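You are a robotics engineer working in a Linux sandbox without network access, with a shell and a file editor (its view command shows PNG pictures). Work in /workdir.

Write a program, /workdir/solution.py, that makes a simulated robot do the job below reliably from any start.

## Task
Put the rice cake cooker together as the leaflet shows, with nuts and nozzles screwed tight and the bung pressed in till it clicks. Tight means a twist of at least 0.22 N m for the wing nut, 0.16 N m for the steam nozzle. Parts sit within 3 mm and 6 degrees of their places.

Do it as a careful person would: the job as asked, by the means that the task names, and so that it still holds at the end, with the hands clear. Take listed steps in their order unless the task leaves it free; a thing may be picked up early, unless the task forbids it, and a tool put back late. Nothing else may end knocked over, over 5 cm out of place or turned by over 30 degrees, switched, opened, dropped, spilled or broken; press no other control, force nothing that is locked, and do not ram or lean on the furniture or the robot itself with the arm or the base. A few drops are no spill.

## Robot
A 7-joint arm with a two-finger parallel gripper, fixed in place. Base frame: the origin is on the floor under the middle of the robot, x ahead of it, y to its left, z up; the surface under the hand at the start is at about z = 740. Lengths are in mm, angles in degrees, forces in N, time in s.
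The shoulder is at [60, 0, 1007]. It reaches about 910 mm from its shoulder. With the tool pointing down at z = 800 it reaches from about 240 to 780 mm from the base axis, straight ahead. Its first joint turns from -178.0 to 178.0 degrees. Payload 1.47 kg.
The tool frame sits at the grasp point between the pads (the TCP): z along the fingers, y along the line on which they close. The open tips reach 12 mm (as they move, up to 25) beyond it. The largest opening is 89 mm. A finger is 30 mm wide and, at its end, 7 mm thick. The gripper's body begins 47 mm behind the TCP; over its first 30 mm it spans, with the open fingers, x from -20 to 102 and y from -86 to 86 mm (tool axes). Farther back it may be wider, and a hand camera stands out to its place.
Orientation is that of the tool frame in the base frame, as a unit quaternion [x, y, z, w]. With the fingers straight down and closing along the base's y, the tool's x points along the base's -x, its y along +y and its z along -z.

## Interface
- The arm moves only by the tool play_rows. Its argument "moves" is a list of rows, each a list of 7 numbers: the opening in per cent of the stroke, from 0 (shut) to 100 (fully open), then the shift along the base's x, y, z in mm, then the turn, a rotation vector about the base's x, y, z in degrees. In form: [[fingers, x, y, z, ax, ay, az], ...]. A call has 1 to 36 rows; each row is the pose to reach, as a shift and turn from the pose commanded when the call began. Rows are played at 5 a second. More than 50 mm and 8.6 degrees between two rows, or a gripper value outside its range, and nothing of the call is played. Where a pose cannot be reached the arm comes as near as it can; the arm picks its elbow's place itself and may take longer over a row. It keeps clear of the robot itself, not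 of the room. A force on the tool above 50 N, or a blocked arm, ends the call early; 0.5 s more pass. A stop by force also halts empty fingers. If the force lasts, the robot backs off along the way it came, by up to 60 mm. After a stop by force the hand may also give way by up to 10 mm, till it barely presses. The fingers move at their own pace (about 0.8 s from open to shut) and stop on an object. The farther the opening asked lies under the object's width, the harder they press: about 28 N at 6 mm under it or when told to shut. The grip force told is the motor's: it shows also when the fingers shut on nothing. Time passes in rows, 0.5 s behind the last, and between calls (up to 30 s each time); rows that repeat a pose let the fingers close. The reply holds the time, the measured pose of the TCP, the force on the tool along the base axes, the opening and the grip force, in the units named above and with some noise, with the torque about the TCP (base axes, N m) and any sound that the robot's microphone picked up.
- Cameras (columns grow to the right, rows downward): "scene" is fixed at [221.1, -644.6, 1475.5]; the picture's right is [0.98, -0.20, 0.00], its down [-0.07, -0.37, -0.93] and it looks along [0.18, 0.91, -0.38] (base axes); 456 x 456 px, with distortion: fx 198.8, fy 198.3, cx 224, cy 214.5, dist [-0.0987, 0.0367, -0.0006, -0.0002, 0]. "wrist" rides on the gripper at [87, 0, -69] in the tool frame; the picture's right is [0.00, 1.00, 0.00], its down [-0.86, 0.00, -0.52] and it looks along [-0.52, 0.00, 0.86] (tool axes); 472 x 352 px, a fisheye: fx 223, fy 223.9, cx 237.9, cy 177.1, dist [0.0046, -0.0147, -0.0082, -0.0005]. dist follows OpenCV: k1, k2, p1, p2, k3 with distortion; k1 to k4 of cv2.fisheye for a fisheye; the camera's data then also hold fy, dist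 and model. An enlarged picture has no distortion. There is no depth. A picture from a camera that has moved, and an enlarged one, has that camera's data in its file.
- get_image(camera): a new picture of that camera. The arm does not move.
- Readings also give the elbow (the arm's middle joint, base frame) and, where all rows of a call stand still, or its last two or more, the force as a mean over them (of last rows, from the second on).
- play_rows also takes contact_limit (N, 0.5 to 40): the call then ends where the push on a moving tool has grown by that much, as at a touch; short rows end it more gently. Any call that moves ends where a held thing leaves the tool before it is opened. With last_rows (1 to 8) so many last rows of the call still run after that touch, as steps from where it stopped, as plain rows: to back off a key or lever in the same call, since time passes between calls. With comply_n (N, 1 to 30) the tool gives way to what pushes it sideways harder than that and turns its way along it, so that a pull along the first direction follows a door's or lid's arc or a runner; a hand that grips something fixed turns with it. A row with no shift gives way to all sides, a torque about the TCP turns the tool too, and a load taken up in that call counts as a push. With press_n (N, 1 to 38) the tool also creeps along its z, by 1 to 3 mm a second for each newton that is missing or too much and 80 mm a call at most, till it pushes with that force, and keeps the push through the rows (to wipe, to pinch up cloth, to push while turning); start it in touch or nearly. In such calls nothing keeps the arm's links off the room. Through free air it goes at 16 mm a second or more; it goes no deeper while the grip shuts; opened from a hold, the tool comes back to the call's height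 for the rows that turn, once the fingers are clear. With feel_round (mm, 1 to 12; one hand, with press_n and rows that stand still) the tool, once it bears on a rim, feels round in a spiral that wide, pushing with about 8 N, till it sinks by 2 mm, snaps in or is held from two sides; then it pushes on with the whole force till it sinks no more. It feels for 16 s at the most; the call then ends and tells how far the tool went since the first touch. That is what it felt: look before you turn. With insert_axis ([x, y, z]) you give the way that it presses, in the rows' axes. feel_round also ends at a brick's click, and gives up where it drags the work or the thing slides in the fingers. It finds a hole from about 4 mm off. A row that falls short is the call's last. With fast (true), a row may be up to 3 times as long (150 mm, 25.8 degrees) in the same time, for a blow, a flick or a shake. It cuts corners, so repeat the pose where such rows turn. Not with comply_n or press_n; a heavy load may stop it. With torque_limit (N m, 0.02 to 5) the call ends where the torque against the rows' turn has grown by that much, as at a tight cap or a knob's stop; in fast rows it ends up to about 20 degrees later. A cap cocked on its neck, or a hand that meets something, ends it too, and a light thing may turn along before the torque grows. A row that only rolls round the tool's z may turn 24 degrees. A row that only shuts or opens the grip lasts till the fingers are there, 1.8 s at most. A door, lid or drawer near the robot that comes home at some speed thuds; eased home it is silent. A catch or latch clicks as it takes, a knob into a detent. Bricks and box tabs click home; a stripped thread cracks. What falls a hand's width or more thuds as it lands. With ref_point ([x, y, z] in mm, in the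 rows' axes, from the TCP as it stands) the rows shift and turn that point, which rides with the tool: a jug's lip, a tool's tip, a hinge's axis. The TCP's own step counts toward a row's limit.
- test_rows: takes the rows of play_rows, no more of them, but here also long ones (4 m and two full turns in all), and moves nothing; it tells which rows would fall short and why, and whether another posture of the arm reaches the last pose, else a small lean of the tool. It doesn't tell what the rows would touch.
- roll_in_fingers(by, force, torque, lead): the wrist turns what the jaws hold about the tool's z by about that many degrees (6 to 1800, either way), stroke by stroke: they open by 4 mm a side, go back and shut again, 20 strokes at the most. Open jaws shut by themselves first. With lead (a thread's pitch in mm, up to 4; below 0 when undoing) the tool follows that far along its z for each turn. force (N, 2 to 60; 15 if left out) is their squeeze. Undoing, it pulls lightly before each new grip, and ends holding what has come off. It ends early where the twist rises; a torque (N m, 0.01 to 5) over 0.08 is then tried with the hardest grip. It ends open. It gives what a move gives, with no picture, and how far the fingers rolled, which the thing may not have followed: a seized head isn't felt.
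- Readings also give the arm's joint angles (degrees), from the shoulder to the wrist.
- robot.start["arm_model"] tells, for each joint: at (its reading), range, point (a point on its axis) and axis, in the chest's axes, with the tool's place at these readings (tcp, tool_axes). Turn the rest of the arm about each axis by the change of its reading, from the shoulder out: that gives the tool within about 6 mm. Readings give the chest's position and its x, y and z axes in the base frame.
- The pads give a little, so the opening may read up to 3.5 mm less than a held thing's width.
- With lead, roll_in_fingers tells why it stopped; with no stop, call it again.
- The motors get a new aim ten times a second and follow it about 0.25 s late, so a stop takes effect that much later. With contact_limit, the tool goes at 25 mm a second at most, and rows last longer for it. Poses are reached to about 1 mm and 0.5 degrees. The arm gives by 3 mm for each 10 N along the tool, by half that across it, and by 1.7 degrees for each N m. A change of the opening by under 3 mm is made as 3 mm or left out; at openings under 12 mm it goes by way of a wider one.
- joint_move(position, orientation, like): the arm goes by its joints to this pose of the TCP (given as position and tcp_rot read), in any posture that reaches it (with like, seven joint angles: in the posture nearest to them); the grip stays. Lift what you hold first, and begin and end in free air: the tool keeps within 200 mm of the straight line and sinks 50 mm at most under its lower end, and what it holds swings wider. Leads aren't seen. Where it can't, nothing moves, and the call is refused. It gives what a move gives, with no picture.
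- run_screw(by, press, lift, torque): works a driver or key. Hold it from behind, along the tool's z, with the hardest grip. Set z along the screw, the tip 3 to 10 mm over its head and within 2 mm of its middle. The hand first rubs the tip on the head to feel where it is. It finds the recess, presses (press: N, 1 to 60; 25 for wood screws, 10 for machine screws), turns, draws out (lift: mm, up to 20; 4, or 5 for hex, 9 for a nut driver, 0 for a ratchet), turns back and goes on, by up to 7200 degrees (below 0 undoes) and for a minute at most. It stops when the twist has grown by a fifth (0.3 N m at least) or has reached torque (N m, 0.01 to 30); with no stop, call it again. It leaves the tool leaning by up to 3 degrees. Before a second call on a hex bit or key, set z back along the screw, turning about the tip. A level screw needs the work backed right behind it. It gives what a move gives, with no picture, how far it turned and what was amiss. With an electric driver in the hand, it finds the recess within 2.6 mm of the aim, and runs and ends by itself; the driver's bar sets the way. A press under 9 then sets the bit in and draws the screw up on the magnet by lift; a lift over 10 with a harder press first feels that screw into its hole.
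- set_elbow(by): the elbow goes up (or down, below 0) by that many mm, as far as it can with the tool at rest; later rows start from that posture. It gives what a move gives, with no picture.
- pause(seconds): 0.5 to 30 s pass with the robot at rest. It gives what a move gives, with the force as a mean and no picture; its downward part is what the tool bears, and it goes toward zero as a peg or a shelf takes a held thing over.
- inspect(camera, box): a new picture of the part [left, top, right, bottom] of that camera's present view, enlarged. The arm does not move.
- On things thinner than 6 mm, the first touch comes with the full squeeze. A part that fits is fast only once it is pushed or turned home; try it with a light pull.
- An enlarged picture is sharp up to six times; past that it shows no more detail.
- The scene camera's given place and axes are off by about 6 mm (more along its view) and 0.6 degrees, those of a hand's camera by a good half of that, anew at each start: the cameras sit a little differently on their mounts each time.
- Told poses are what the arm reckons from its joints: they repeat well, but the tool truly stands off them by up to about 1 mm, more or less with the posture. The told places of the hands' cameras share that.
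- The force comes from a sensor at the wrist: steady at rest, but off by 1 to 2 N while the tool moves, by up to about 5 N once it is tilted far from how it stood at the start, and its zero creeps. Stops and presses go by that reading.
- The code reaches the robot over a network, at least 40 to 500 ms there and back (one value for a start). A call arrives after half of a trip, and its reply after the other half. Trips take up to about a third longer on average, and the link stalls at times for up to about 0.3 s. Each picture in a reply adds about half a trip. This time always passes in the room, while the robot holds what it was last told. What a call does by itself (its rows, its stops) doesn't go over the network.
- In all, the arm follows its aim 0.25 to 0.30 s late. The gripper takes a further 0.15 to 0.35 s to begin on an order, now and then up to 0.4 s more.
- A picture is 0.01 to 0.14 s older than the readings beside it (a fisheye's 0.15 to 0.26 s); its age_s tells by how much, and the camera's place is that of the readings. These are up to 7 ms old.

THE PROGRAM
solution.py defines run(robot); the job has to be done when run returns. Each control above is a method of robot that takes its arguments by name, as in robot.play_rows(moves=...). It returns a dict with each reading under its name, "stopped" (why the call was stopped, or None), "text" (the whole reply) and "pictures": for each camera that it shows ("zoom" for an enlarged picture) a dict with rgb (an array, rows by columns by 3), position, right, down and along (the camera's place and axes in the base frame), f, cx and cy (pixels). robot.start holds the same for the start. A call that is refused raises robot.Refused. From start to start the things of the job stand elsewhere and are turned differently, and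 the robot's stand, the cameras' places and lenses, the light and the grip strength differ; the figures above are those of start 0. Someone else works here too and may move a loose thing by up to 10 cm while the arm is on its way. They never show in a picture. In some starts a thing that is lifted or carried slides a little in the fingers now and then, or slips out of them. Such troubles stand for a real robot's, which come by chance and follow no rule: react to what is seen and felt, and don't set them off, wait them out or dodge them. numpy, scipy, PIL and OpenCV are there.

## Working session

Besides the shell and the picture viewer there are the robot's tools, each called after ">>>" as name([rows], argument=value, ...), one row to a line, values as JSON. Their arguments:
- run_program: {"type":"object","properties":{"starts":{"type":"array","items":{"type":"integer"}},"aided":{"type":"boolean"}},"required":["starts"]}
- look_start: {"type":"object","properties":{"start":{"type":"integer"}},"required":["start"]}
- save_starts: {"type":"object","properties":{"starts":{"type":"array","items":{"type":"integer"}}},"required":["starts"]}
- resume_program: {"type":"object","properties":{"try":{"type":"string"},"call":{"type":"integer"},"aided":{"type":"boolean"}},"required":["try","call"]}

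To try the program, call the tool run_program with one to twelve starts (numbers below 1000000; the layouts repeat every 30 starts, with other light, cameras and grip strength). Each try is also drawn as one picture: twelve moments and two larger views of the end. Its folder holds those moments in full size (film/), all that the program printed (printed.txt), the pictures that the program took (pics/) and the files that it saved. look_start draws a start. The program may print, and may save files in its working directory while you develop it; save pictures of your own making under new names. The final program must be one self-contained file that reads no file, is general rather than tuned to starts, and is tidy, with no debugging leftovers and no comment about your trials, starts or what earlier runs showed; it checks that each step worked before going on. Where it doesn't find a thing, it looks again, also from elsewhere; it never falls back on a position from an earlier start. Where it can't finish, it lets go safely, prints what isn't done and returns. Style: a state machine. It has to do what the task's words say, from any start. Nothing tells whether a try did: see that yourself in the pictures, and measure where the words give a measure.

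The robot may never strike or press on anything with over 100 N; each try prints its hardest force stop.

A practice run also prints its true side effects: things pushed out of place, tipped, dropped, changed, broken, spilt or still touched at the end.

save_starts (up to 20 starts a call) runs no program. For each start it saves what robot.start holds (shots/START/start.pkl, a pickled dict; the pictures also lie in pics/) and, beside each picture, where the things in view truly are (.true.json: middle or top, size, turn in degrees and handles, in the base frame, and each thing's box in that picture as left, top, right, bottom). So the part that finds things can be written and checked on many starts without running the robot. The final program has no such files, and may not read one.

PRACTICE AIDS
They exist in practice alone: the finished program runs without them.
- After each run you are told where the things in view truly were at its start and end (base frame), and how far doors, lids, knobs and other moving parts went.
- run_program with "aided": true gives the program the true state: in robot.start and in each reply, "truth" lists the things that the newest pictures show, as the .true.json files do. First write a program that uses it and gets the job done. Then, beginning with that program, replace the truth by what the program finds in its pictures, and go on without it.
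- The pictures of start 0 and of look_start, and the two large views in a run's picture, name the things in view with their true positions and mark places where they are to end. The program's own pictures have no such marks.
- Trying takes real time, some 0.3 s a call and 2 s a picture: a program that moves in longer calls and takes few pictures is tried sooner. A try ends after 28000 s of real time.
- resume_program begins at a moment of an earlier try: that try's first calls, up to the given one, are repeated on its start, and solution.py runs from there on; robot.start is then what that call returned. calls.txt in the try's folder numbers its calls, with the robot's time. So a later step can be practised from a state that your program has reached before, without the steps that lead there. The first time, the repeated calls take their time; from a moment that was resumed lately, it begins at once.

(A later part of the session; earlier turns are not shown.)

```bash
cd /workdir; head -c 29000 src/e_plan.py
```

```text
# ---------------------------------------------------------------- what is where, and where the arm can go

class Seat:
    """Where a part belongs in the drum's frame, and the part and the plan that brought it once it is there."""

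    def __init__(self, kind, x, y, z):
        self.kind, self.place, self.thing, self.plan = kind, np.array([x, y, z], float), None, None
        self.done, self.tight, self.reseats = False, False, 0


class Scene:
    """The loose parts, the drum with its seats in the leaflet's order, the leaflet and the table."""

    def __init__(self, kinematics):
        self.kinematics = kinematics
        self.loose, self.drum, self.leaflet, self.top, self.margins = [], None, None, None, None
        self.seats = [Seat(PLATE, 0, 0, 5), Seat(RING, 0, 0, 100), Seat(LID, 0, 0, 108),
                      *(Seat(NUT, *at, 112) for at in STUDS), *(Seat(NOZZLE, *at, 131) for at in SPIGOTS),
                      Seat(BUNG, *FILLER, 88), *(Seat(TUBE, *at, 145) for at in SPIGOTS)]

    @property
    def cooker(self):
        return [self.drum] * (self.drum is not None) + [seat.thing for seat in self.seats if seat.thing]

    @property
    def card(self):
        return [self.leaflet] * (self.leaflet is not None)

    def next_seat(self):
        """The first seat that isn't done, or None. Both nuts go on before either is tightened."""
        seats = [seat for seat in self.seats if not seat.done]
        if seats and seats[0].kind is NUT:
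            return min((seat for seat in seats if seat.kind is NUT), key=lambda seat: (seat.thing is not None, seat.tight))
        return seats[0] if seats else None

    def missing(self):
        """How many parts of each kind are not on the cooker."""
        return {kind: sum(seat.kind is kind and not seat.thing for seat in self.seats) for kind in SEARCH_ORDER}

    def in_reach(self, radius):
        return all(300 < flat(place_of(self.seat_pose(seat)) - SHOULDER) < radius for seat in self.seats)

    def inland(self, point):
        """How far the point is from the table's edges."""
        column, row = np.round(TABLE_GRID.cells(point)).astype(int)
        return self.margins[row, column]

    def note_table(self, pictures):
        self.top = table_top(pictures)
        self.margins = cv2.distanceTransform(self.top, cv2.DIST_L2, 5) * TABLE_GRID.cell
        self.leaflet = find_leaflet(pictures) or self.leaflet

    @contextlib.contextmanager
    def without(self, thing):
        loose, self.loose = self.loose, [other for other in self.loose if other is not thing]
        yield
        self.loose = loose

    def move_cooker(self, move):
        for thing in self.cooker:
            thing.pose = move @ thing.pose

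    def seat_pose(self, seat, spin=0.0):
        return self.drum.pose @ shift(seat.place) @ turn(Z, spin)

    def things(self, but=()):
        return [thing for thing in self.cooker + self.loose if thing not in but]

    def backdrop(self, but=()):
        """All that is not bare table in a picture, but for these things."""
        return self.things(but) + [Floor(self.top)] + self.card

    def room(self, but=()):
        return Room(self, self.things(but))


class Room:
    """A fixed set of obstacles against which poses and ways of the arm are tried."""
    COLUMN = (*SHOULDER[:2], 75, 0, 1100, -np.inf)

    def __init__(self, scene, things):
        self.drum, self.leaflet, self.kinematics = scene.drum, scene.leaflet, scene.kinematics
        self.posts = np.vstack([self.COLUMN, *(thing.posts() for thing in things)])

    def distances(self, points, skip=0):
        low, high, posts = points.min(0) - 120, points.max(0) + 120, self.posts[skip:]
        posts = posts[(posts[:, 4] > low[2]) & ((posts[:, :2] + posts[:, 2:3] > low[:2]) &
                                                (posts[:, :2] - posts[:, 2:3] < high[:2])).all(1)]
        x, y, radius, bottom, top, bore = posts.T
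        out, z = np.hypot(points[:, :1] - x, points[:, 1:2] - y), points[:, 2:]
        gaps = np.maximum(np.maximum(out - radius, bore - out), np.maximum(z - top, bottom - 8 - z)).min(axis=1, initial=120)
        return gaps if self.leaflet is None else np.minimum(gaps, self.leaflet.distances(points) - 12)

    def gap(self, tool, opening, load=None):
        """The least distance from the hand, and from points that ride with it, to any obstacle."""
        hand = hand_points(opening)
        points = apply(tool, hand if load is None else np.vstack([hand, load]))
        return min(self.distances(points).min(), apply(tool, hand[hand[:, 2] < -40])[:, 2].min() - TABLE)

    def arm_gap(self, joints):
        """The same for the forearm, which bulges to one side, and the wrist."""
        tool, points, axes = self.kinematics.forward(joints)
        forearm = np.linspace(points[3], points[5], 6)
        centres = np.vstack([forearm, forearm[3:] - 45 * axes[5], apply(tool, [Z * -170, Z * -205, Z * -240])])
        return min(self.distances(centres, skip=1).min(), centres[:, 2].min() - TABLE) - 52

    def gap_along(self, poses, opening, load=None):
        """The least gap on straight lines through the poses; below 0 if one of them is out of reach."""
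        gap = min(self.gap(shift((place_of(b) - place_of(a)) * share) @ a, opening, load)
                  for a, b in zip(poses, poses[1:] + poses[-1:]) for share in (0, 0.5))
        for pose in (poses[0], poses[-1]) if gap > 0 else ():
            joints = self.kinematics.solve_safely(pose)
            gap = -1 if joints is None else min(gap, self.arm_gap(joints))
        return gap

    def route(self, joints, goal, opening, load=None):
        """Joint angles to pass on a free way from these ones to the goal, as low as there is one."""
        start, end = self.kinematics.forward(joints)[0], self.kinematics.solve(goal)
        if end is None:
            raise Trouble("a pose is out of reach")

        def gap(step):
            tool = self.kinematics.forward(step)[0]
            lowest = apply(tool, np.vstack([Z * 25] if load is None else [Z * 25, load]))[:, 2].min()
            return min(self.gap(tool, opening, load), self.arm_gap(step), lowest - TABLE)

        def raised(pose, height):
            outward = heading(azimuth_of(place_of(pose))) * np.sign(400 - flat(place_of(pose) - SHOULDER))
            options = (self.kinematics.solve(shift(Z * height + outward * aside) @ pose) for aside in range(0, 240, 20))
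            return list(itertools.islice((option for option in options if option is not None), 1 if height else 0))

        def legs(a, b):
            """Splits a swing that bulges far from the straight line."""
            ends = [place_of(self.kinematics.forward(step)[0]) for step in (a, (a + b) / 2, b)]
            bulge = ends[1] - (ends[0] + ends[2]) / 2
            straight = np.linalg.norm(bulge) < 150 and ends[1][2] > min(ends[0][2], ends[2][2]) - 25
            return [b] if straight else legs(a, (a + b) / 2) + legs((a + b) / 2, b)

        def least_gap(stops, floor):
            """Steps along the way, never farther than the room that there is, and gives up under floor."""
            least = np.inf
            for a, b in zip(stops, stops[1:]):
                share, length = 0, np.radians(np.abs(b - a)) @ LEVERS + 1
                while share < 1 and least > floor:
                    here = gap(a + (b - a) * share)
                    least, share = min(least, here), share + max(here, 6) / length
            return least

        wanted, best = min(25, gap(joints) - 1, gap(end) - 1), (-np.inf, None)
        sidesteps = [] if load is None else [heading(bearing(place_of(start) - self.drum.middle) + side) * 50 for side in (0, 55, -55)]
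        heights = sorted(itertools.product((0, 40, 90, 160, 240), repeat=2), key=sum)
        for sidestep, (up, down) in itertools.product([0 * Z, *sidesteps], heights):
            aside = [self.kinematics.solve(shift(sidestep) @ start)] * bool(sidestep.any())
            if all(stop is not None for stop in aside):
                stops = [joints, *aside, *raised(shift(sidestep) @ start, up), *raised(goal, down), end]
                best = max(best, (least_gap(stops, best[0]), stops), key=first)
                if best[0] >= wanted:
                    break
        if best[0] < min(wanted, 5):
            raise Trouble("there is no free way for the arm")
        return [joints] + [stop for a, b in zip(best[1], best[1][1:]) for stop in legs(a, b)]


# ---------------------------------------------------------------- grasps

# For an upright part: the width between the pads, the opening on the way in, the height of the fingers' ends.
GRIPS = {PLATE: (19.5, 44, 73), RING: (15.3, 30, 1.5), LID: (21.6, 40, 12), NUT: (3.9, 24, 12.5),
         NOZZLE: (26, 37, 4), BUNG: (25.5, 40, 15), TUBE: (30, 46, 80)}
PLATE_SIDE_GRIP, RING_HIGH_GRIP = (19.5, 29, 61), 4.5
# For a lying part: pairs of points for the pads, as (across, along) its axis. The first pair lies straight across.
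HOLDS = {NUT: [((-19.7, 15.7), (19.7, 15.7)), ((-8.5, 0), (17, 22.5)), ((8.5, 0), (-17, 22.5))],
         NOZZLE: [((-13, 7), (13, 7)), ((0, -1), (0, 40))], BUNG: [((-13, 19.5), (13, 19.5)), ((0, 0), (0, 30))],
         TUBE: [((-15, 90), (15, 90)), ((-15.5, 55), (15.5, 55))]}
# For standing it up from a tilt: the tool's leans, each with how far beyond that hold the fingers' lowest point goes.
STAND_UP = {NUT: {90: [(0, 4.5)], 119: [(-26, 6), (-12, 9)]}, NOZZLE: {101: [(-18, 19), (-10, 19)]},
            BUNG: {64: [(0, 4.5)], 90: [(-18, 10.5)]}, TUBE: {90: [(-18, 14)]}}
LEANS = (0, 12, -12, 24, -24, 36, 44)


class Grasp:
    """A way to hold a part: the tool's pose in the part's frame, the widths, and how the hand comes in."""

    def __init__(self, thing, tool, width, opening, cost=0.0):
        self.kind, self.on_part = thing.kind, inverse(thing.pose) @ tool
        self.width, self.opening, self.cost, self.slanted, self.straight = width, opening, cost, False, thing.askew
        self.widths = max(width - 4, width / 2), width + 2.5

    @property
    def load(self):
        return apply(inverse(self.on_part), self.kind.points)

    @property
    def ends(self):
        """How high the fingers' ends are over the part's foot."""
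        return apply(self.on_part, hand_points(self.width))[:, 2].min()

    def follow(self, thing, seen):
        """Goes along with the part's shift and turn on the table, but not with its roll."""
        move = shift(seen.middle - thing.middle) @ turn_about(thing.middle, Z, seen.yaw - thing.yaw)
        self.on_part = inverse(seen.pose) @ move @ thing.pose @ self.on_part

    def way_in(self, tool):
        """The hover, a pose with the fingers just over the part, and the tool's pose itself."""
        if self.straight:
            return [tool @ shift(Z * -back) for back in (90, 45, 0)]
        ends = apply(tool, hand_points(self.opening))[:, 2].min()
        near = shift(Z * (apply(tool, self.load)[:, 2].max() + 8 - ends)) @ tool
        return [near @ shift(Z * -55) if self.slanted else shift(Z * 55) @ near, near, tool]


def pinch(point, camera_side, lean, width, inset=None):
    """The tool's pose with its fingers' ends down to point. A lean over 0 raises the camera.

    The plumb line through point crosses the ends inset mm from their lower corner.
    """
    inset = 15 - 10 * min(1, abs(lean) / 20) if inset is None else inset
    pad = np.array([-np.sign(lean) * (15 - inset), 0, finger_reach(width)])
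    return tool_pose(point + Z * inset * abs(np.sin(np.radians(lean))), camera_side, lean, camera_side) @ shift(-pad)


def upright_grasps(thing, leans):
    """Grasps from over a part's top, with leans that count from the part's own axis."""
    kind, outward = thing.kind, azimuth_of(thing.middle)
    level = Thing(kind, shift(place_of(thing.pose)) @ turn(Z, thing.yaw), thing.askew)
    sides = thing.yaw + np.array([90, 270]) if kind is NUT else outward + np.arange(0, 360, 15)
    for side, lean, wall in itertools.product(sides, leans, (-90, 90) if kind is RING else (0,)):
        width, opening, height = PLATE_SIDE_GRIP if lean > 50 else GRIPS[kind]
        point = place_of(thing.pose) + Z * height + (heading(side + wall) * 77.5 if wall else 0)
        grasp = Grasp(level, pinch(point, side, lean, width), width, opening, abs(lean) / 2 + (lean < 0) * 3)
        grasp.cost += abs(wrap(side - outward)) / 60 + abs(wrap(side - thing.yaw, 180)) / 15 * (kind is LID)
        grasp.cost += angle_between((thing.pose @ grasp.on_part)[:3, 2], -Z) / 2 * thing.askew
        yield grasp


def lying_holds(thing, pairs):
    """For each pair of points on a lying part: the spot under their middle, the bearing across them, and their distance."""
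    poses = [thing.pose] + [thing.pose @ turn_about(TUBE.middle, Y, 180)] * (thing.kind is TUBE)
    for pose, pair in itertools.product(poses, np.array(pairs)):
        (across, along), (run, rise) = pair.mean(0), np.subtract(*pair[::-1])
        if thing.tilt < 170:
            tops = [bearing(pose[:3, 2])]
        else:
            tops = thing.yaw + np.arange(0, 360, thing.kind.period or 45) if not rise else []
        for top in tops:
            spot = apply(pose, Z * along) * (1, 1, 0) + heading(top - 90) * across + Z * (TABLE + 0.5)
            yield spot, top + bearing((run, rise)), float(np.hypot(run, rise))


def stand_up_grasps(thing):
    """Grasps from over the upper end of a lying part, after which a lean of the tool stands it up."""
    ways = STAND_UP[thing.kind][min(STAND_UP[thing.kind], key=lambda tilt: abs(tilt - thing.tilt))]
    for spot, side, width in lying_holds(thing, HOLDS[thing.kind][:1]):
        for rank, (lean, beyond) in enumerate(ways):
            yield Grasp(thing, pinch(spot + heading(side) * beyond, side, lean, width, 0), width, width + 12, 4 * rank)


def shifting_grasps(thing):
    """Grasps that only serve to carry a part to another place on the table; skew jaws turn it as they shut."""
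    if not thing.lying:
        yield from upright_grasps(thing, LEANS + (60, 72) * (thing.kind is PLATE))
        return
    for rank, (spot, side, width) in enumerate(lying_holds(thing, HOLDS[thing.kind])):
        for flip, lean, skew in itertools.product((0, 180), LEANS, (0, 18, -18, 36, -36)):
            awkward = bool(rank) != bool(thing.rolled and lean)
            grasp = Grasp(thing, pinch(spot, side + flip + skew, lean, width), width, round(width + 12 + abs(skew) / 2),
                          abs(lean) / 8 + 5 * awkward + 10 * bool(skew) + abs(skew) / 4)
            grasp.widths = 12, grasp.opening - 3
            yield grasp


def clearing(scene, thing):
    """The shift that frees a part that is askew, by the way on which it digs least into other things."""
    room, points, options = scene.room([thing]), apply(thing.pose, thing.kind.points), []
    away = heading(bearing(thing.middle - scene.drum.middle))
    for rank, way in enumerate((thing.pose[:3, 2], Z, unit(away + Z), unit(away + 0.1 * Z))):
        dug = 0
        for length in range(10, 170, 10):
            gap = room.distances(points + way * length).min()
            dug += min(gap, 0)
            if gap > 15 and length >= 30:
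                break
        options.append((dug - 2 * rank, way * length))
    return max(options, key=first)[1]


def feasible(scene, thing, grasps):
    """Those of the grasps that can be made, the best first."""
    room, found = scene.room([thing]), []
    needed = min(3, room.distances(apply(thing.pose, thing.kind.points)).min() - 1)
    freed = shift(clearing(scene, thing)) if thing.askew else None
    for grasp in sorted(grasps, key=lambda grasp: grasp.cost):
        if len(found) > 5 and grasp.cost - 8 > found[5].cost:
            break
        tool = thing.pose @ grasp.on_part
        for grasp.slanted in (True, False) if tool[2, 2] > -0.99 else (False,):
            way = grasp.way_in(tool)
            gap = room.gap_along(way, grasp.opening)
            if gap > 2 and thing.askew:
                leaves = room.gap_along([tool, freed @ tool], round(grasp.width)) > 2
            else:
                leaves = gap > 3 and min(room.distances(apply(pose, grasp.load)).min() for pose in way) > needed
            if leaves and apply(tool, hand_points(grasp.opening))[:, 2].min() > TABLE - 1:
                grasp.cost -= min(gap, 24) / 3
                found.append(grasp)
                break
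    return sorted(found, key=lambda grasp: grasp.cost)


# ---------------------------------------------------------------- plans

class Plan:
    """A thing to move and where it goes: to its seat with a spin, or by a goal of the tool to a rest on the table."""

    def __init__(self, thing, grasp, spin=None, goal=None, rest=None):
        self.thing, self.grasp, self.spin, self.goal, self.rest = thing, grasp, spin, goal, rest


# How high over its seat a part's foot is clear of what it goes on.
ENTRY = {PLATE: 114, RING: 19, LID: 11, NUT: 7, NOZZLE: 7, BUNG: 11, TUBE: 26}
STAND_OFF = 15  # How far from the cooker's rim the fingers come down to push it.


def seat_way(scene, seat, grasp, spin):
    """The hover over a seat, a pose just short of entering, and the tool's pose with the part seated."""
    tool = scene.seat_pose(seat, spin) @ grasp.on_part
    hovers = [shift(Z * (ENTRY[seat.kind] + height)) @ tool for height in (45, 30, 18, 8)]
    reachable = [pose for pose in hovers if scene.kinematics.solve_safely(pose) is not None]
    return [(reachable + hovers)[0], shift(Z * (ENTRY[seat.kind] + 4)) @ tool, tool]


def seat_spin(scene, seat, thing, grasp):
    """How to turn the part on its seat so that the hand has room to work, or None."""
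    room = scene.room([thing, *(other for other in scene.cooker if other.kind not in (NUT, BUNG, TUBE))])
    outward = azimuth_of(place_of(scene.seat_pose(seat))) - scene.drum.yaw
    camera_side = bearing(grasp.on_part[:3, 0])
    if seat.kind is LID:
        sides = [camera_side, camera_side + 180]
    elif seat.kind in (NUT, NOZZLE):
        sides = [outward + 90]
    else:
        sides = outward + np.arange(0, 360, 30) if seat.kind in (PLATE, RING) else [0, 180]
    for side in sorted(sides, key=lambda side: abs(wrap(side - outward))):
        way = seat_way(scene, seat, grasp, side - camera_side)
        if seat.kind is RING and min(flat(apply(inverse(scene.drum.pose), place_of(way[2]))[:2] - at) for at in STUDS) < 55:
            continue
        if room.gap_along(way, grasp.opening) > 3 and min(room.distances(apply(pose, grasp.load)).min() for pose in way[:2]) > 0:
            return side - camera_side
    return None


def ready(scene, thing):
    """Whether the part could be taken for its next step from where it rests."""
    return bool(feasible(scene, thing, stand_up_grasps(thing) if thing.lying else upright_grasps(thing, (0,))))


def free_spots(scene, thing, room):
    """Places on bare table for the thing: roomy, near it, and where it would stay in reach if it fell, first."""
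    size, found = np.linalg.norm(thing.kind.points[:, :2], axis=1).max(), []
    for azimuth, radius in itertools.product(range(-WIDEST_AZIMUTH, WIDEST_AZIMUTH, 3), range(380, 690, 25)):
        spot = polar(azimuth, radius, TABLE)
        gap = room.distances(spot[None])[0] - size if scene.inland(spot) > size + 60 else 0
        if gap > (45 if size < 30 else 8):
            way = np.linspace(thing.middle, spot, 8)[1:]
            setting_out = thing.middle + heading(bearing(spot - thing.middle)) * 80
            safety = min(scene.inland(spot), 800 - radius, 200) + 2 * min(scene.inland(setting_out), 110)
            safety += min(*(flat(point - scene.drum.middle) for point in way), 180)
            found.append((min(gap, 90) + safety / 2 - flat(spot - thing.middle) / 8, spot))
    return [spot for _, spot in sorted(found, key=first, reverse=True)]


def set_down(scene, thing, grasp, stand_up=False, away_from=None):
    """A plan that sets the thing down on free table, ready for its next step, or None."""
    room, held = scene.room([thing]), thing.pose @ grasp.on_part if thing.lying else grasp.on_part
    middle = apply(inverse(grasp.on_part), thing.kind.middle)
    for spot in free_spots(scene, thing, room):
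        if flat(spot - thing.middle) < 60 and not stand_up or away_from is not None and flat(spot - away_from.middle) < 200:
            continue
        outward = azimuth_of(spot)
        if stand_up:
            tools = [tool_pose(spot, outward, 72 if thing.kind is TUBE else 62, outward)]
        else:
            tools = [turn(Z, outward + side - bearing(held[:3, 0])) @ held for side in (0, 50, -50, 100, -100, 150, -150)]
        for tool in tools:
            lowest = apply(tool, np.vstack([grasp.load, hand_points(grasp.width)]))[:, 2].min()
            tool = shift((spot - apply(tool, middle)) * (1, 1, 0) + Z * (TABLE - lowest)) @ tool
            if room.gap_along([shift(Z * 80) @ tool, tool], grasp.opening + 4) < (6 if stand_up else 12):
                continue
            rest = tool @ inverse(grasp.on_part)
            rest = thing.kind.resting(place_of(rest), bearing(rest[:3, 1]) - 90) if stand_up else rest
            with scene.without(thing):
                if ready(scene, Thing(thing.kind, rest)):
                    return Plan(thing, grasp, goal=tool, rest=rest)
    return None


def transfers(scene, things, away_from=None):
    """Plans that stand one of the things up, and then plans that shift one."""
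    for stand_up, thing in itertools.product((True, False), things):
        if thing.lying or not stand_up:
            for grasp in feasible(scene, thing, stand_up_grasps(thing) if stand_up else shifting_grasps(thing))[:3]:
                plan = set_down(scene, thing, grasp, stand_up, away_from)
                if plan:
                    yield plan


def takeable(scene, thing):
    return bool(feasible(scene, thing, shifting_grasps(thing)))


def shove(scene, way):
    """A plan that pushes the cooker by this shift, with the fingers' edges against its rim, or None."""
    drum, behind = scene.drum, bearing(-way)
    tall = scene.room([thing for thing in scene.cooker if thing.kind.big])
    for lean, side in itertools.product((0, -12, 12, -24, 24), (1, -1)):
        corner = place_of(drum.pose) + heading(behind) * 85 + Z * 95
        tool = tool_pose(corner, behind + 90 - 90 * side, lean, behind) @ shift([15 * side, 0, -finger_reach(30)])
        start = shift(-STAND_OFF * unit(way)) @ tool
        if min(scene.room().gap_along([shift(Z * 50) @ start, start], 30), tall.gap(tool, 30),
               scene.room(scene.cooker).gap_along([tool, shift(way) @ tool, shift(way + Z * 40) @ tool], 30)) > 4:
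            return Plan(drum, Grasp(drum, tool, 30, 30), goal=shift(way) @ tool)
    return None


def shoves(scene, stuck=None):
    """Plans that push the cooker, the shortest first, so that its seats are in reach and a stuck part can be taken."""
    room, points = scene.room(scene.cooker), np.vstack([points for thing in scene.cooker[:3] for points in thing.solids()])
    points = np.vstack([points, *(circle(place_of(scene.drum.pose) + Z * z, 72, 36) for z in (10, 25, 50))])
    needed = min(8, room.distances(points).min() - 2)
    for length, angle in itertools.product((35, 45, 70, 95), range(0, 360, 15)):
        way = heading(azimuth_of(scene.drum.middle) + 180 + wrap(angle)) * length
        if scene.inland(scene.drum.middle + way) > 100 and min(room.distances(points + way * share).min() for share in (0.3, 0.6, 1)) > needed:
            plan = shove(scene, way)
            scene.move_cooker(shift(way))
            helps = plan and scene.in_reach(697) and (stuck is None or takeable(scene, stuck))
            scene.move_cooker(shift(-way))
            if helps:
                yield plan


def plans(scene, seat):
    """All ways on toward filling the seat, the most direct first; the later ones make room."""
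    if seat.kind is NUT and not scene.in_reach(704):
        yield from shoves(scene)
        near = [thing for thing in scene.loose if flat(thing.middle - scene.drum.middle) < 200]
        yield from transfers(scene, sorted(near, key=lambda thing: flat(thing.middle - SHOULDER)), scene.drum)
        return
    things = [thing for thing in scene.loose if thing.kind is seat.kind]
    leans = (0,) if seat.kind in (NUT, NOZZLE, BUNG) else LEANS if seat.kind is LID else LEANS[:5]
    for lean, thing in itertools.product(leans, things):
        for grasp in [] if thing.lying else feasible(scene, thing, upright_grasps(thing, [lean]))[:4]:
            spin = seat_spin(scene, seat, thing, grasp)
            if spin is not None:
                yield Plan(thing, grasp, spin)
    yield from transfers(scene, things)
    pairs = [(thing, other) for thing in things for other in scene.loose
             if other is not thing and not other.kind.big and flat(other.middle - thing.middle) < 170]
    pairs.sort(key=lambda pair: flat(pair[1].middle - pair[0].middle))
    for thing, other in pairs:
        with scene.without(other):
            frees = takeable(scene, thing)
        if frees:
            yield from transfers(scene, [other], thing)
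    for thing in things:
        if flat(thing.middle - scene.drum.middle) < 240:
            yield from shoves(scene, thing)
    for thing, other in pairs:
        yield from transfers(scene, [other], thing)


def view_pose(scene, target, side, lean=0, distance=230, slant=0):
    """A pose from which the camera looks at the target from that side of the outward way, or None. A slant lowers it."""
    room, outward = scene.room(), azimuth_of(target)
    for farther, more in sorted(itertools.product((0, 40, 80, 120), (0, 10, 20, 30, -10)), key=lambda pair: pair[0] + 3 * abs(pair[1])):
        pose = tool_pose(target, outward + side, lean + more, outward) @ turn(Y, -slant)
        pose = pose @ shift(-CAMERA_PLACE - (distance + farther) * CAMERA_AXIS)
        if room.gap_along([pose], 40) > 30:
            return pose
    return None
```

```bash
cd /workdir; head -c 29500 src/c_vision.py
```

```text
# ---------------------------------------------------------------- pictures

def ramp(values, low, high):
    return np.clip((values - low) / (high - low), 0, 1)


def log_tones(rgb):
    """Per pixel: warmth (red against green), yellowness and brightness, all as logarithms."""
    red, green, blue = cv2.split(np.log(cv2.GaussianBlur(rgb.astype(np.float32), (0, 0), 0.8) + 6))
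    return np.dstack([red - green + 0.35 * (blue - green), green - blue, green])


def white_point(rgb):
    """The warmth and yellowness that this camera gives to grey things."""
    tones = log_tones(rgb)
    tones, white = tones[tones[..., 2] > 4.2][:, :2], np.array([0.01, 0.07])
    for width in (0.13, 0.07, 0.07):
        white = np.median(tones[(np.abs(tones - white) < (width, 0.22)).all(axis=1)], axis=0)
    return white


class Lens:
    """What is learnt about the wrist camera: how it sits on its mount, and its colour cast."""

    def __init__(self, start):
        shot = start["pictures"]["wrist"]
        self.focus, self.centre = shot["f"], np.array([shot["cx"], shot["cy"]])
        self.size = np.array(shot["rgb"].shape[1::-1])
        self.white = white_point(shot["rgb"])
        self.mount = np.zeros(6)
        tool = shift(start["position"])
        tool[:3, :3] = Rotation.from_quat(start["tcp_rot"]).as_matrix()
        self.on_tool = inverse(tool) @ camera_pose(shot)

    def box(self, tool, points):
        """The square of the fisheye's view whose enlargement takes in these points, as far as it can."""
        if points is None:
            return [int(v) for v in (self.size[0] / 2 - 150, 8, self.size[0] / 2 + 150, 308)]
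        seen = apply(inverse(tool @ self.on_tool), points)
        slopes = np.clip(seen[:, :2] / np.maximum(seen[:, 2:], 5), (-1.3, -1.0), (1.3, 0.75))
        wanted = np.r_[(slopes.min(0) + slopes.max(0)) / 2, np.ptp(slopes, axis=0).max()]

        def miss(square):
            corners = (square[:2] + square[2] * np.array([(1, 1), (1, -1), (-1, 1), (-1, -1)]) - self.centre) / self.focus
            angles = np.linalg.norm(corners, axis=1, keepdims=True) + 1e-9
            shown = corners * np.tan(np.minimum(1.02 * angles, 1.4)) / angles
            return np.r_[(shown.min(0) + shown.max(0)) / 2, np.ptp(shown, axis=0).max()] - wanted

        *centre, half = least_squares(miss, [*self.centre, 60], bounds=([0, 0, 40], [*self.size, 150])).x
        centre = np.clip(centre, half, self.size - half)
        return [int(v) for v in (*(centre - half), *(centre + half))]


def camera_pose(shot):
    pose = shift(shot["position"])
    pose[:3, :3] = Rotation.from_matrix(np.array([shot["right"], shot["down"], shot["along"]]).T).as_matrix()
    return pose


def nudge(values):
    """A small change of pose: three shifts, then a rotation vector."""
    return shift(values[:3]) @ turn(values[3:])


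class Picture:
    """An enlarged wrist picture, split into the tones of the parts."""

    def __init__(self, shot, lens, opening):
        self.lens, self.told = lens, camera_pose(shot)
        self.tool = self.told @ inverse(lens.on_tool)
        self.matrix = np.array([[shot["f"], 0, shot["cx"]], [0, shot["f"], shot["cy"]], [0, 0, 1]])
        self.rgb = shot["rgb"]
        self.smooth = cv2.GaussianBlur(np.sqrt(self.rgb.astype(np.float32) * 255), (0, 0), 0.8)
        warm, yellow, light = cv2.split(log_tones(self.rgb))
        warm, yellow = warm - lens.white[0], yellow - lens.white[1]
        wood = ramp(warm, 0.06, 0.13) * ramp(-warm, -0.44, -0.36) * ramp(yellow, -0.06, 0.02) * ramp(-yellow, -1.05, -0.85)
        light -= np.median(light[wood > 0.9]) if wood.mean() > 0.05 else 4.4
        wood *= ramp(light, -1.2, -0.8)
        self.tones = {
            "wood": wood,
            "other": 1 - wood,
            "grey": ramp(-warm, -0.12, -0.06) * ramp(-yellow, -0.24, -0.14) * ramp(light, -0.9, -0.4),
            "red": ramp(warm, 0.38, 0.5) * ramp(yellow, -0.1, 0),
            "brass": np.maximum(ramp(-warm, -0.17, -0.1) * ramp(yellow, 0.3, 0.45), ramp(yellow, 0.85, 1.05)),
            "tan": ramp(-warm, -0.14, -0.08) * ramp(yellow, 0.12, 0.2) * ramp(-yellow, -0.6, -0.45) * ramp(light, 0, 0.3),
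            "purple": ramp(warm, 0.08, 0.16) * ramp(-yellow, 0.05, 0.2) * ramp(light, -1.7, -1.3)}
        self.tones = {name: layer.astype(np.float32) for name, layer in self.tones.items()}
        self.fingers = self.cover([apply(self.tool, solid) for solid in finger_solids(opening) + BODY_SOLIDS], 3)

    @property
    def camera(self):
        return self.told @ nudge(self.lens.mount)

    def project(self, points, camera=None):
        seen = apply(inverse(self.camera if camera is None else camera), points)
        return (seen / np.maximum(seen[:, 2:], 5) @ self.matrix.T)[:, :2]

    def cover(self, solids, margin):
        """1 where the solids, grown by margin mm, are seen."""
        mask = np.zeros(self.rgb.shape[:2], np.uint8)
        for points in solids:
            depths = apply(inverse(self.camera), points)[:, 2]
            if (depths > 10).sum() > 2:
                hull = cv2.convexHull(np.round(self.project(points[depths > 10])).astype(np.int32))
                cv2.fillConvexPoly(mask, hull, 1)
                cv2.polylines(mask, [hull], True, 1, 1 + int(2 * margin * self.matrix[0, 0] / max(depths.mean(), 80)))
        return mask

    def open_view(self, others, margin=3):
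        """1 where neither the hand nor those things are in the picture."""
        solids = [solid for thing in others for solid in thing.solids()]
        return 1 - (self.fingers | self.cover(solids, margin)).astype(np.float32)

    def from_above(self, layer, grid, height):
        """The layer laid onto a level grid at that height, and 0 off the picture."""
        plane = np.array([[grid.cell, 0, grid.corner[0]], [0, grid.cell, grid.corner[1]], [0, 0, height], [0, 0, 1]])
        seen = inverse(self.camera)[:3] @ plane
        columns, rows = grid.size
        ahead = seen[2, 0] * np.arange(columns) + seen[2, 1] * np.arange(rows)[:, None] + seen[2, 2] > 0
        flags = cv2.INTER_LINEAR | cv2.WARP_INVERSE_MAP
        return cv2.warpPerspective(layer, self.matrix @ seen, grid.size, flags=flags) * ahead

    def find_edges(self, points, tangents, reach):
        """The nearest strong edge across each point, within reach pixels: places, normals, strengths."""
        pixels = self.project(points)
        along = self.project(points + 0.1 * tangents) - pixels
        along /= np.linalg.norm(along, axis=1, keepdims=True) + 1e-12
        normals = np.c_[along[:, 1], -along[:, 0]]
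        offsets = np.arange(-reach - 1, reach + 1.01, 0.5)
        line = pixels[:, None] + offsets[:, None] * normals[:, None]
        profile = sum(cv2.remap(self.smooth, (line + k * along[:, None]).astype(np.float32), None, cv2.INTER_LINEAR,
                                borderMode=cv2.BORDER_REPLICATE) for k in (-1.5, 0, 1.5)) / 3
        slope = np.linalg.norm(profile[:, 2:] - profile[:, :-2], axis=2)
        before, middle, after, offsets = slope[:, :-2], slope[:, 1:-1], slope[:, 2:], offsets[2:-2]
        peaks = middle * (middle >= after) * (middle > before)
        best = np.arange(len(points)), np.argmax(peaks * np.exp(-(offsets / reach) ** 2), axis=1)
        curve = np.minimum(before[best] - 2 * middle[best] + after[best], -1e-6)
        found = offsets[best[1]] + np.clip(0.25 * (before[best] - after[best]) / curve, -0.5, 0.5)
        return pixels + found[:, None] * normals, normals, peaks[best]


class Grid:
    """Square cells on a level plane."""

    def __init__(self, centre, half_sizes, cell):
        counts = np.ceil(np.broadcast_to(half_sizes, 2) / cell).astype(int)
        self.cell, self.size = cell, tuple(int(n) for n in 2 * counts + 1)
        self.corner = np.asarray(centre[:2], float) - counts * cell

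    def cells(self, points):
        return (np.asarray(points)[..., :2] - self.corner) / self.cell

    def peak(self, scores):
        _, score, _, cell = cv2.minMaxLoc(scores)
        return score, np.array([*(self.corner + np.array(cell) * self.cell), TABLE])

    def annulus(self, inner, outer):
        steps = np.arange(-int(outer / self.cell), int(outer / self.cell) + 1) * self.cell
        radii = np.hypot(steps, steps[:, None])
        kernel = ((radii >= inner) & (radii <= outer)).astype(np.float32)
        return kernel / kernel.sum()


def correlate(layer, kernel):
    return cv2.filter2D(layer, -1, kernel, borderType=cv2.BORDER_CONSTANT)


# ---------------------------------------------------------------- fitting shapes to pictures

def in_sight(points, eye, posts):
    """Whether the line from each point to the eye passes all the posts."""
    if not len(posts):
        return np.ones(len(points), bool)
    way = eye - points
    centre = posts[:, :2] - points[:, None, :2]
    enter = np.maximum((posts[:, 3] + 0.3 - points[:, 2:]) / way[:, 2:], 0)
    leave = np.minimum((posts[:, 4] - 1.2 - points[:, 2:]) / way[:, 2:], 1)
    nearest = np.einsum("pqk,pk->pq", centre, way[:, :2]) / (way[:, :2] ** 2).sum(1, keepdims=True).clip(1e-6)
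    least, *ends = (np.linalg.norm(share[..., None] * way[:, None, :2] - centre, axis=2)
                    for share in (np.clip(nearest, enter, leave), enter, leave))
    return ~((enter < leave) & (least < posts[:, 2] - 0.5) & (np.maximum(*ends) > posts[:, 5])).any(1)


def outline(picture, solids):
    """The solids' joint silhouette, as rows of a point and a tangent."""
    corners = [picture.project(points).astype(np.float32) for points in solids]
    orders = [cv2.convexHull(pixels, returnPoints=False).ravel() for pixels in corners]
    hulls = [pixels[order] for pixels, order in zip(corners, orders)]
    rows = [np.zeros((0, 6))]
    for points, order, own in zip(solids, orders, hulls):
        for a, b in zip(points[order], np.roll(points[order], -1, axis=0)):
            edge = ridge(a, b, max(1, int(np.linalg.norm(b - a) / 2)))
            rows.append(edge[[all(hull is own or cv2.pointPolygonTest(hull, tuple(pixel), True) < -1.5 for hull in hulls)
                              for pixel in picture.project(edge[:, :3])]])
    return np.vstack(rows)


def visible_edges(picture, things, others):
    """The things' edges that the picture should show."""
    eye, shown = place_of(picture.camera), []
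    for thing in things:
        facing = unit(eye - thing.middle) @ thing.pose[:3, 2]
        rims = thing.kind.rims if facing > 0.25 else thing.kind.soles if facing < -0.25 else np.zeros((0, 6))
        rims = np.c_[apply(thing.pose, rims[:, :3]), rims[:, 3:] @ thing.pose[:3, :3].T]
        edges = np.vstack([rims, outline(picture, [apply(thing.pose, solid) for solid in thing.kind.outlined])])
        posts = [other.posts() for other in [*things, *others] if other is not thing]
        shown.append(edges[in_sight(edges[:, :3], eye, np.vstack([np.zeros((0, 6)), *posts]))])
    edges = np.vstack(shown)
    columns, rows = np.round(picture.project(edges[:, :3])).astype(int).T
    height, width = picture.fingers.shape
    inside = (columns > 3) & (columns < width - 4) & (rows > 3) & (rows < height - 4)
    return edges[inside][picture.fingers[rows[inside], columns[inside]] == 0]


def fit_edges(pictures, things, others, spreads, reaches=(4, 2.5, 1.5, 1), frame=None, calibrate=False):
    """Moves the things, as one body, onto their edges in the pictures.

    spreads says how far they may move along and round each axis of frame; reaches are the
    search widths in mm, more in far views. With calibrate the camera's mount is fitted too. Returns the share
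    of the visible edge points that found an edge, and how many these were.
    """
    lens = pictures[0].lens
    frame = shift(things[0].middle) if frame is None else frame
    spreads = np.r_[spreads, np.array([4, 4, 8, 0.5, 0.5, 0.5]) * calibrate]
    free, values = spreads > 0, np.zeros(12)
    poses, mount = [thing.pose for thing in things], lens.mount

    def motion(values):
        return frame @ nudge(values[:6]) @ inverse(frame)

    def misses(chosen):
        trial = values.copy()
        trial[free] = chosen
        move = motion(trial) @ inverse(motion(values))
        return np.concatenate([0.3 * chosen / spreads[free]] + [
            ((picture.project(apply(move, points), picture.told @ nudge(mount + trial[6:])) - found) * normals).sum(1) / scale
            for picture, points, found, normals, scale in matches])

    for reach in reaches:
        matches, expected = [], 0
        for picture in pictures:
            edges = visible_edges(picture, things, others)
            if len(edges):
                distance = np.linalg.norm(edges[:, :3].mean(0) - place_of(picture.camera))
                scale = picture.matrix[0, 0] / min(distance, 240)
                found, normals, strengths = picture.find_edges(edges[:, :3], edges[:, 3:], max(2.0, reach * scale))
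                strong = strengths > 4
                matches.append((picture, edges[strong, :3], found[strong], normals[strong], scale))
                expected += len(edges)
        if sum(len(match[1]) for match in matches) < 12:
            return 0.0, 0
        result = least_squares(misses, values[free], loss="cauchy", f_scale=reach / 4, max_nfev=12)
        values[free] = result.x
        lens.mount = mount + values[6:]
        for thing, pose in zip(things, poses):
            thing.pose = motion(values) @ pose
    hits = int((np.abs(result.fun[free.sum():]) < 0.6 * reaches[-1]).sum())
    return hits / expected, hits


ON_TABLE = (10, 10, 0, 0, 0, 15)


def fit_held(picture, thing, others):
    """The held thing, fitted anew from several ways that it may have slid in the fingers, and its share of edges."""
    kind, big = thing.kind, thing.kind.big
    grip = shift(apply(picture.tool, Z * 18)) @ turn(Z, bearing(picture.tool[:3, 1]) - 90)
    spreads = (4 * big, 0.3, 4, 3 if kind is RING else 0.3, 6, 8 if kind in (LID, RING) else 0)
    slides = [(0, 0, -depth, 0, 0, 0) for depth in ((0, 4, 9) if big else (0, 4, 9, 14, 20, 26))]
    slides += [(0, 0, -2, 0, pitch, 0) for pitch in (-6, 6, -13, 13, -21, 21)] + [(0, 0, 0, 0, 0, yaw) for yaw in (-10, -5, 5, 10) if kind is LID]
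    fits = []
    for slide in slides:
        seen = Thing(kind, grip @ nudge(slide) @ inverse(grip) @ thing.pose)
        share, _ = fit_edges([picture], [seen], others, spreads, (4, 2.5, 1.5, 1) if big else (2.5, 1.5, 1), grip)
        fits.append((share + 0.05 * (not fits), seen))
    return max(fits, key=first)


def fit_seated(pictures, thing, others):
    """A part on the cooker, fitted anew from several ways that it may have stuck, and its share of edges."""
    starts, fits = [shift(Z * height) for height in (0, 4, 8, 14)], []
    if thing.kind is TUBE:
        starts += [shift(Z * 8) @ turn_about(apply(thing.pose, Z * 8), axis, 10) for axis in circle(0 * Z, 1, 10)]
    for start in starts:
        seen = Thing(thing.kind, start @ thing.pose)
        share, _ = fit_edges(pictures, [seen], others, (3, 3, 3, 4, 4, 10 * bool(thing.kind.period)), (3, 2, 1.2, 1))
        fits.append((share + 0.05 * (not fits), seen))
    return max(fits, key=first)


def evidence(picture, kind):
    """How much each pixel looks like a small part of that kind."""
    if kind is TUBE:
        return picture.tones["other"] * (1 - picture.tones["grey"])
    return np.maximum(picture.tones[kind.marks[0][0]], 0.5 * picture.tones["other"])


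def match_silhouettes(pictures, kind, point, reach, others):
    """Poses within reach of point whose silhouettes suit the pictures, with their scores, the best first.

    There is one for each way of resting and each sixth of a turn.
    """
    grid, stencil = Grid(point, reach + 1.6 * kind.radius + 8, 1.0), Grid(point, 1.6 * kind.radius + 6, 1.0)
    within = grid.cells(point)
    near = np.hypot(np.arange(grid.size[0]) - within[0], np.arange(grid.size[1])[:, None] - within[1]) <= reach
    views, best = [(picture, evidence(picture, kind) - 0.4, picture.open_view(others)) for picture in pictures], {}

    def shadow(solids, eye, height):
        mask = np.zeros(stencil.size[::-1], np.uint8)
        for points in solids:
            cells = stencil.cells(eye + (points - eye) * (eye[2] - height) / (eye[2] - points[:, 2:]))
            cv2.fillConvexPoly(mask, cv2.convexHull(np.round(16 * cells - 0.5).astype(np.int32)), 1, shift=4)
        return mask.astype(np.float32)

    for tilt, roll in kind.rests:
        height = apply(kind.resting(point, 0, tilt), kind.middle)[2]
        layers = [(place_of(picture.camera), picture.from_above(layer * seen, grid, height),
                   picture.from_above(seen, grid, height)) for picture, layer, seen in views]
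        for yaw in range(0, max(kind.period, 1) if tilt % 180 == 0 else 360, 10):
            solids = Thing(kind, kind.resting(point, yaw, tilt, roll)).solids()
            total, weight = 0, 0
            for eye, layer, seen in layers:
                inside, whole = shadow(solids[kind.toned], eye, height), shadow(solids, eye, height)
                band = cv2.dilate(inside, cv2.getStructuringElement(cv2.MORPH_ELLIPSE, (11, 11))) * (1 - whole)
                inside, band = inside / max(inside.sum(), 1), band / max(band.sum(), 1)
                total, weight = total + correlate(layer, inside - band), weight + correlate(seen, (inside + band) / 2)
            score, found = grid.peak(total / np.maximum(weight, 0.8) * near)
            if score >= best.get((tilt, roll, yaw // 60), [-1])[0]:
                best[tilt, roll, yaw // 60] = score, Thing(kind, kind.resting(found, yaw, tilt, roll))
    return sorted(best.values(), key=first, reverse=True)


def fit_resting(pictures, guess, others, widely=False):
    """A part that rests on the table, fitted to its edges, and their share."""
    kind, lying, thing = guess.kind, 45 < guess.tilt < 135, Thing(guess.kind, guess.pose)
    spreads = (10, 10, 0, 8 * (kind is NUT and abs(thing.tilt - 90) < 5), 0, 15 * bool(kind.period or lying))
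    reaches = (9, 6, 4, 2.5, 1.5, 1) if widely or kind.big else (3, 2, 1.2, 1)
    return fit_edges(pictures, [thing], others, spreads, reaches, shift(thing.middle) @ turn(Z, thing.yaw))[0], thing


def recognise(pictures, guess, reach, others):
    """The part within reach of the guess, however it rests, and its share of edges."""
    kind, (share, seen) = guess.kind, fit_resting(pictures, guess, others)
    if not kind.big and share < 0.93:
        matches = match_silhouettes(pictures, kind, guess.middle, reach, others)
        starts = [Thing(kind, shift(offset) @ guess.pose) for offset in circle(0 * Z, 5, 4)]
        starts += [thing for score, thing in matches[:14] if score > max(0.15, matches[0][0] - 0.2)]
        for widely in (False, True):
            other_share, other = max((fit_resting(pictures, start, others, widely) for start in starts), key=first)
            if other_share > share + 0.03:
                share, seen = other_share, other
            if share > 0.8:
                break
    if seen.tilt < 45 and guess.tilt < 45:
        seen.pose = seen.pose @ turn(Z, guess.yaw - seen.yaw + (wrap(seen.yaw - guess.yaw, kind.period) if kind.period else 0))
    return share, seen


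def match_yaw(pictures, things):
    """Turns the things round the first one's axis until its ears, filler and handle show."""
    base = things[0]
    ends = [(0, s * y, 3 if base.kind is LID else 98) for s in (-1, 1) for y in (94, 98, 102, 106)]
    spots = np.array([(x + dx, y, z) for x, y, z in ends for dx in (-8, 0, 8)], float)
    if base.kind is DRUM:
        spots = np.vstack([spots, circle([*FILLER, 99], 11, 20)])
    views = [(picture, picture.tones["grey"] - picture.tones["wood"], picture.open_view([])) for picture in pictures]

    def score(yaw):
        total = 0
        for picture, layer, seen in views:
            for side, weight in ((0, 1), (-14, -0.5), (14, -0.5)):
                pixels = picture.project(apply(base.pose @ turn(Z, yaw + side), spots)).astype(np.float32)[None]
                total += weight * cv2.remap(layer * seen, pixels, None, cv2.INTER_LINEAR).sum()
        return total

    move = turn_about(place_of(base.pose), Z, max(np.arange(0, base.kind.period, 2), key=score))
    for thing in things:
        thing.pose = move @ thing.pose


def rim_evidence(picture, kind, cooker):
    """How much each pixel looks like the rim of a big part, and not like the cooker's own edges."""
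    if kind is RING:
        return picture.tones["red"] - 0.3
    bare = cv2.medianBlur((picture.tones["wood"] + picture.tones["red"] > 0.5).astype(np.uint8), 5)
    edges = cv2.Canny(picture.smooth.astype(np.uint8) if kind is PLATE else 255 * bare, 40, 80)
    for pixel in picture.project(visible_edges(picture, cooker, [])[:, :3]):
        cv2.circle(edges, tuple(int(c) for c in np.round(pixel)), 4, 0, -1)
    near = np.exp(-(cv2.distanceTransform(255 - edges, cv2.DIST_L2, 3) / 4) ** 2)
    return near - (1 - near) * (0.15 + 0.85 * bare)


def match_rims(pictures, kind, point, cooker, others):
    """Poses near point, at any tilt and height, at which a big part's rim suits the pictures, the best first."""
    radius, height = {RING: (78, 4), LID: (86, 2), PLATE: (65, 32)}[kind]
    grid, span = Grid(point, 240, 4.0), 22
    levels = TABLE + grid.cell * np.arange(-span, 40 + span)
    layers = [(picture, rim_evidence(picture, kind, cooker) * picture.open_view(others)) for picture in pictures]
    volume = np.array([sum(picture.from_above(layer, grid, z) for picture, layer in layers) for z in levels])
    volume[levels < TABLE] = -9
    if kind is not PLATE:
        off_axis = np.linalg.norm(np.indices(grid.size).T - grid.cells(cooker[0].middle), axis=2) * grid.cell
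        volume[(levels < TABLE + 98)[:, None, None] & (off_axis < 70)] = -9
    found, (depth, rows, columns) = [], np.array(volume.shape) - 2 * span
    for tilt in range(0, 85, 6):
        for axis in circle(0 * Z, 1, int(60 * np.sin(np.radians(tilt))) + 1):
            cells = np.round(apply(turn(axis, tilt), circle(0 * Z, radius, 32)) / grid.cell).astype(int) + span
            scores = sum(volume[z:z + depth, y:y + rows, x:x + columns] for x, y, z in cells)
            z, y, x = np.array(np.unravel_index(np.argmax(scores), scores.shape)) + span
            centre = [*(grid.corner + np.array([x, y]) * grid.cell), levels[z]]
            found.append((scores.max(), shift(centre) @ turn(axis, tilt) @ shift(-Z * height)))
    return [pose for _, pose in sorted(found, key=first, reverse=True)]


def find_fallen(pictures, kind, point, cooker, others):
    """A big part near point, however it has come to lie, and its share of edges."""
    starts, fits = [], []
    for pose in match_rims(pictures, kind, point, cooker, others):
        if len(starts) < 4 and not any(alike(pose, other, 12, 14) for other in starts):
            starts.append(pose)
    for pose, yaw in itertools.product(starts, range(0, max(kind.period, 1), 12)):
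        seen = Thing(kind, pose @ turn(Z, yaw), askew=True)
        share, hits = fit_edges(pictures, [seen], cooker, (6, 6, 6, 5, 5, 8 * bool(kind.period)), (6, 4, 2.5, 1.5, 1), seen.pose)
        fits.append((share * hits, share, seen))
    return max(fits, key=first)[1:]


# ---------------------------------------------------------------- the table as a whole

TABLE_GRID = Grid((350, 0), (750, 1100), 3.0)


def mosaic(pictures, tone, height, others=()):
    """The tone on a level plane, averaged over the pictures, and how well each cell was seen."""
    total = weight = 0
    for picture in pictures:
        rows, columns = np.indices(picture.fingers.shape)
        rays = np.dstack([columns, rows, np.ones_like(rows)]) @ (picture.camera[:3, :3] @ inverse(picture.matrix)).T
        steep = (np.clip(-rays[..., 2] / np.linalg.norm(rays, axis=2), 0, 1) ** 4).astype(np.float32)
        seen = picture.open_view(others, 6) * steep
        total = total + picture.from_above(picture.tones[tone] * seen, TABLE_GRID, height)
        weight = weight + picture.from_above(seen, TABLE_GRID, height)
    return total / np.maximum(weight, 0.1), weight


def table_top(pictures):
    """The cells of the table, whatever stands on it."""
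    wood = (mosaic(pictures, "wood", TABLE)[0] > 0.6).astype(np.uint8)
    wood = cv2.morphologyEx(wood, cv2.MORPH_OPEN, np.ones((3, 3), np.uint8))
    broad = cv2.morphologyEx(wood, cv2.MORPH_OPEN, np.ones((9, 9), np.uint8))
    count, labels, stats, _ = cv2.connectedComponentsWithStats(cv2.dilate(broad, np.ones((41, 41), np.uint8)))
    if count < 2:
        raise Trouble("the table is not in view")
    cells = cv2.findNonZero(broad * (labels == 1 + np.argmax(stats[1:, cv2.CC_STAT_AREA])))
    top = np.zeros_like(wood)
    cv2.fillConvexPoly(top, cv2.convexHull(cells), 1)
    return top


class Floor(Backdrop):
    """All that lies beyond the table's edges, as strips level with the table."""

    def __init__(self, top):
        cells = cv2.approxPolyDP(cv2.convexHull(cv2.findNonZero(top)), 1, True)[:, 0]
        corners = np.c_[cells * TABLE_GRID.cell + TABLE_GRID.corner, np.full(len(cells), TABLE)]
        self.strips = []
        for a, b in zip(corners, np.roll(corners, -1, axis=0)):
            out = np.cross(unit(b - a), Z)
            out *= np.sign(out @ (a - corners.mean(0)))
            self.strips.append(np.array([p + out * d for p in np.linspace(a, b, 25) for d in (2, 60, 120)]))

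    def solids(self):
        return self.strips


def find_leaflet(pictures):
    """The leaflet, by its foot: a straight pale edge with wood before it and at both ends."""
    coarse = [cv2.resize(mosaic(pictures, tone, TABLE)[0], None, fx=0.5, fy=0.5, interpolation=cv2.INTER_AREA)
              for tone in ("grey", "wood")]
    cell, half = 2 * TABLE_GRID.cell, Leaflet.HALF_WIDTH
    steps = np.arange(-46, 47) * cell
    rows, columns = np.indices(coarse[0].shape)
    places = np.dstack([columns, rows]) * cell + TABLE_GRID.corner + cell / 4
    best = 0.0, None
    for yaw in np.arange(-180, 180, 3):
        along, back = heading(yaw)[:2], heading(yaw + 90)[:2]
        x, y = (steps * way[0] + steps[:, None] * way[1] for way in (along, back))
        patches = ((np.abs(x) < half) & (y > 0) & (y < 36), (np.abs(x) < half) & (y < 0) & (y > -36),
                   (np.abs(np.abs(x) - half - 30) < 25) & (np.abs(y) < 15))
        card, before, ends = (patch.astype(np.float32) / patch.sum() for patch in patches)
        scores = (correlate(coarse[0], card) + correlate(coarse[1], before + ends)) / 3
        _, score, _, (column, row) = cv2.minMaxLoc(scores * ((places - SHOULDER[:2]) @ back > 400))
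        if score > best[0]:
            best = score, Leaflet(shift([*places[row, column], TABLE]) @ turn(Z, yaw))
    return best[1] if best[0] > 0.78 else None


def find_disc(pictures, kind, foot, others, top):
    """The best place for a big round part with its foot at that height, and its score."""
    tone, inner, outer, height = kind.marks[0]
    scores = correlate(mosaic(pictures, tone, foot + height, others)[0], TABLE_GRID.annulus(inner + 2, outer - 2))
    scores -= correlate(mosaic(pictures, tone, foot + height)[0], TABLE_GRID.annulus(outer + 4, outer + 16))
    return TABLE_GRID.peak(scores * top)


def best_views(pictures, point, others, count=2):
    """The pictures that show the point most nearly from above."""
    def merit(picture):
        pixels = picture.project(circle(point, 25, 12)).astype(np.float32)[None]
        share = cv2.remap(picture.open_view(others), pixels, None, cv2.INTER_NEAREST).mean()
        return share * unit(place_of(picture.camera) - point)[2] ** 3

    merits = [merit(picture) for picture in pictures]
    return [pictures[k] for k in np.argsort(merits)[::-1][:count] if merits[k] >= 0.5 * max(merits)]


def find_small(pictures, kind, count, others, top):
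    """Candidates for small parts of a kind: blobs of its tone, with the scores of their silhouettes."""
    scores, found = 0, []
    for tone, inner, outer, height in kind.marks:
        layer = mosaic(pictures, tone, TABLE + height, others)[0]
        blob = correlate(layer, TABLE_GRID.annulus(inner, outer)) - correlate(layer, TABLE_GRID.annulus(outer + 12, outer + 24))
        scores = scores + blob.clip(0) * top
    for _ in range(count + 3):
        score, point = TABLE_GRID.peak(scores)
        if score < 0.05:
            break
        cv2.circle(scores, tuple(int(c) for c in np.round(TABLE_GRID.cells(point))), int(30 / TABLE_GRID.cell), 0, -1)
        views = best_views(pictures, point + kind.middle, others)
        found.append(match_silhouettes(views, kind, point, 30 if kind is TUBE else 12, others)[0])
    return sorted(found, key=first, reverse=True)


def find_loose(pictures, counts, others, top):
    """The loose parts on the table, each masking the search for the next, and the doubtful candidates."""
    found, doubtful = [], []
    for kind, count in counts.items():
        if kind is NOZZLE:
            others = [*others, Floor(top)]
        if not count:
            continue
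        if kind.big:
            score, point = find_disc(pictures, kind, TABLE, others + found, top)
            candidates = [(score, Thing(kind, kind.resting(point)))]
            if kind.period:
                match_yaw(best_views(pictures, point, [], 3), [candidates[0][1]])
        else:
            candidates = find_small(pictures, kind, count, others + found, top)
        for score, thing in candidates:
 
```

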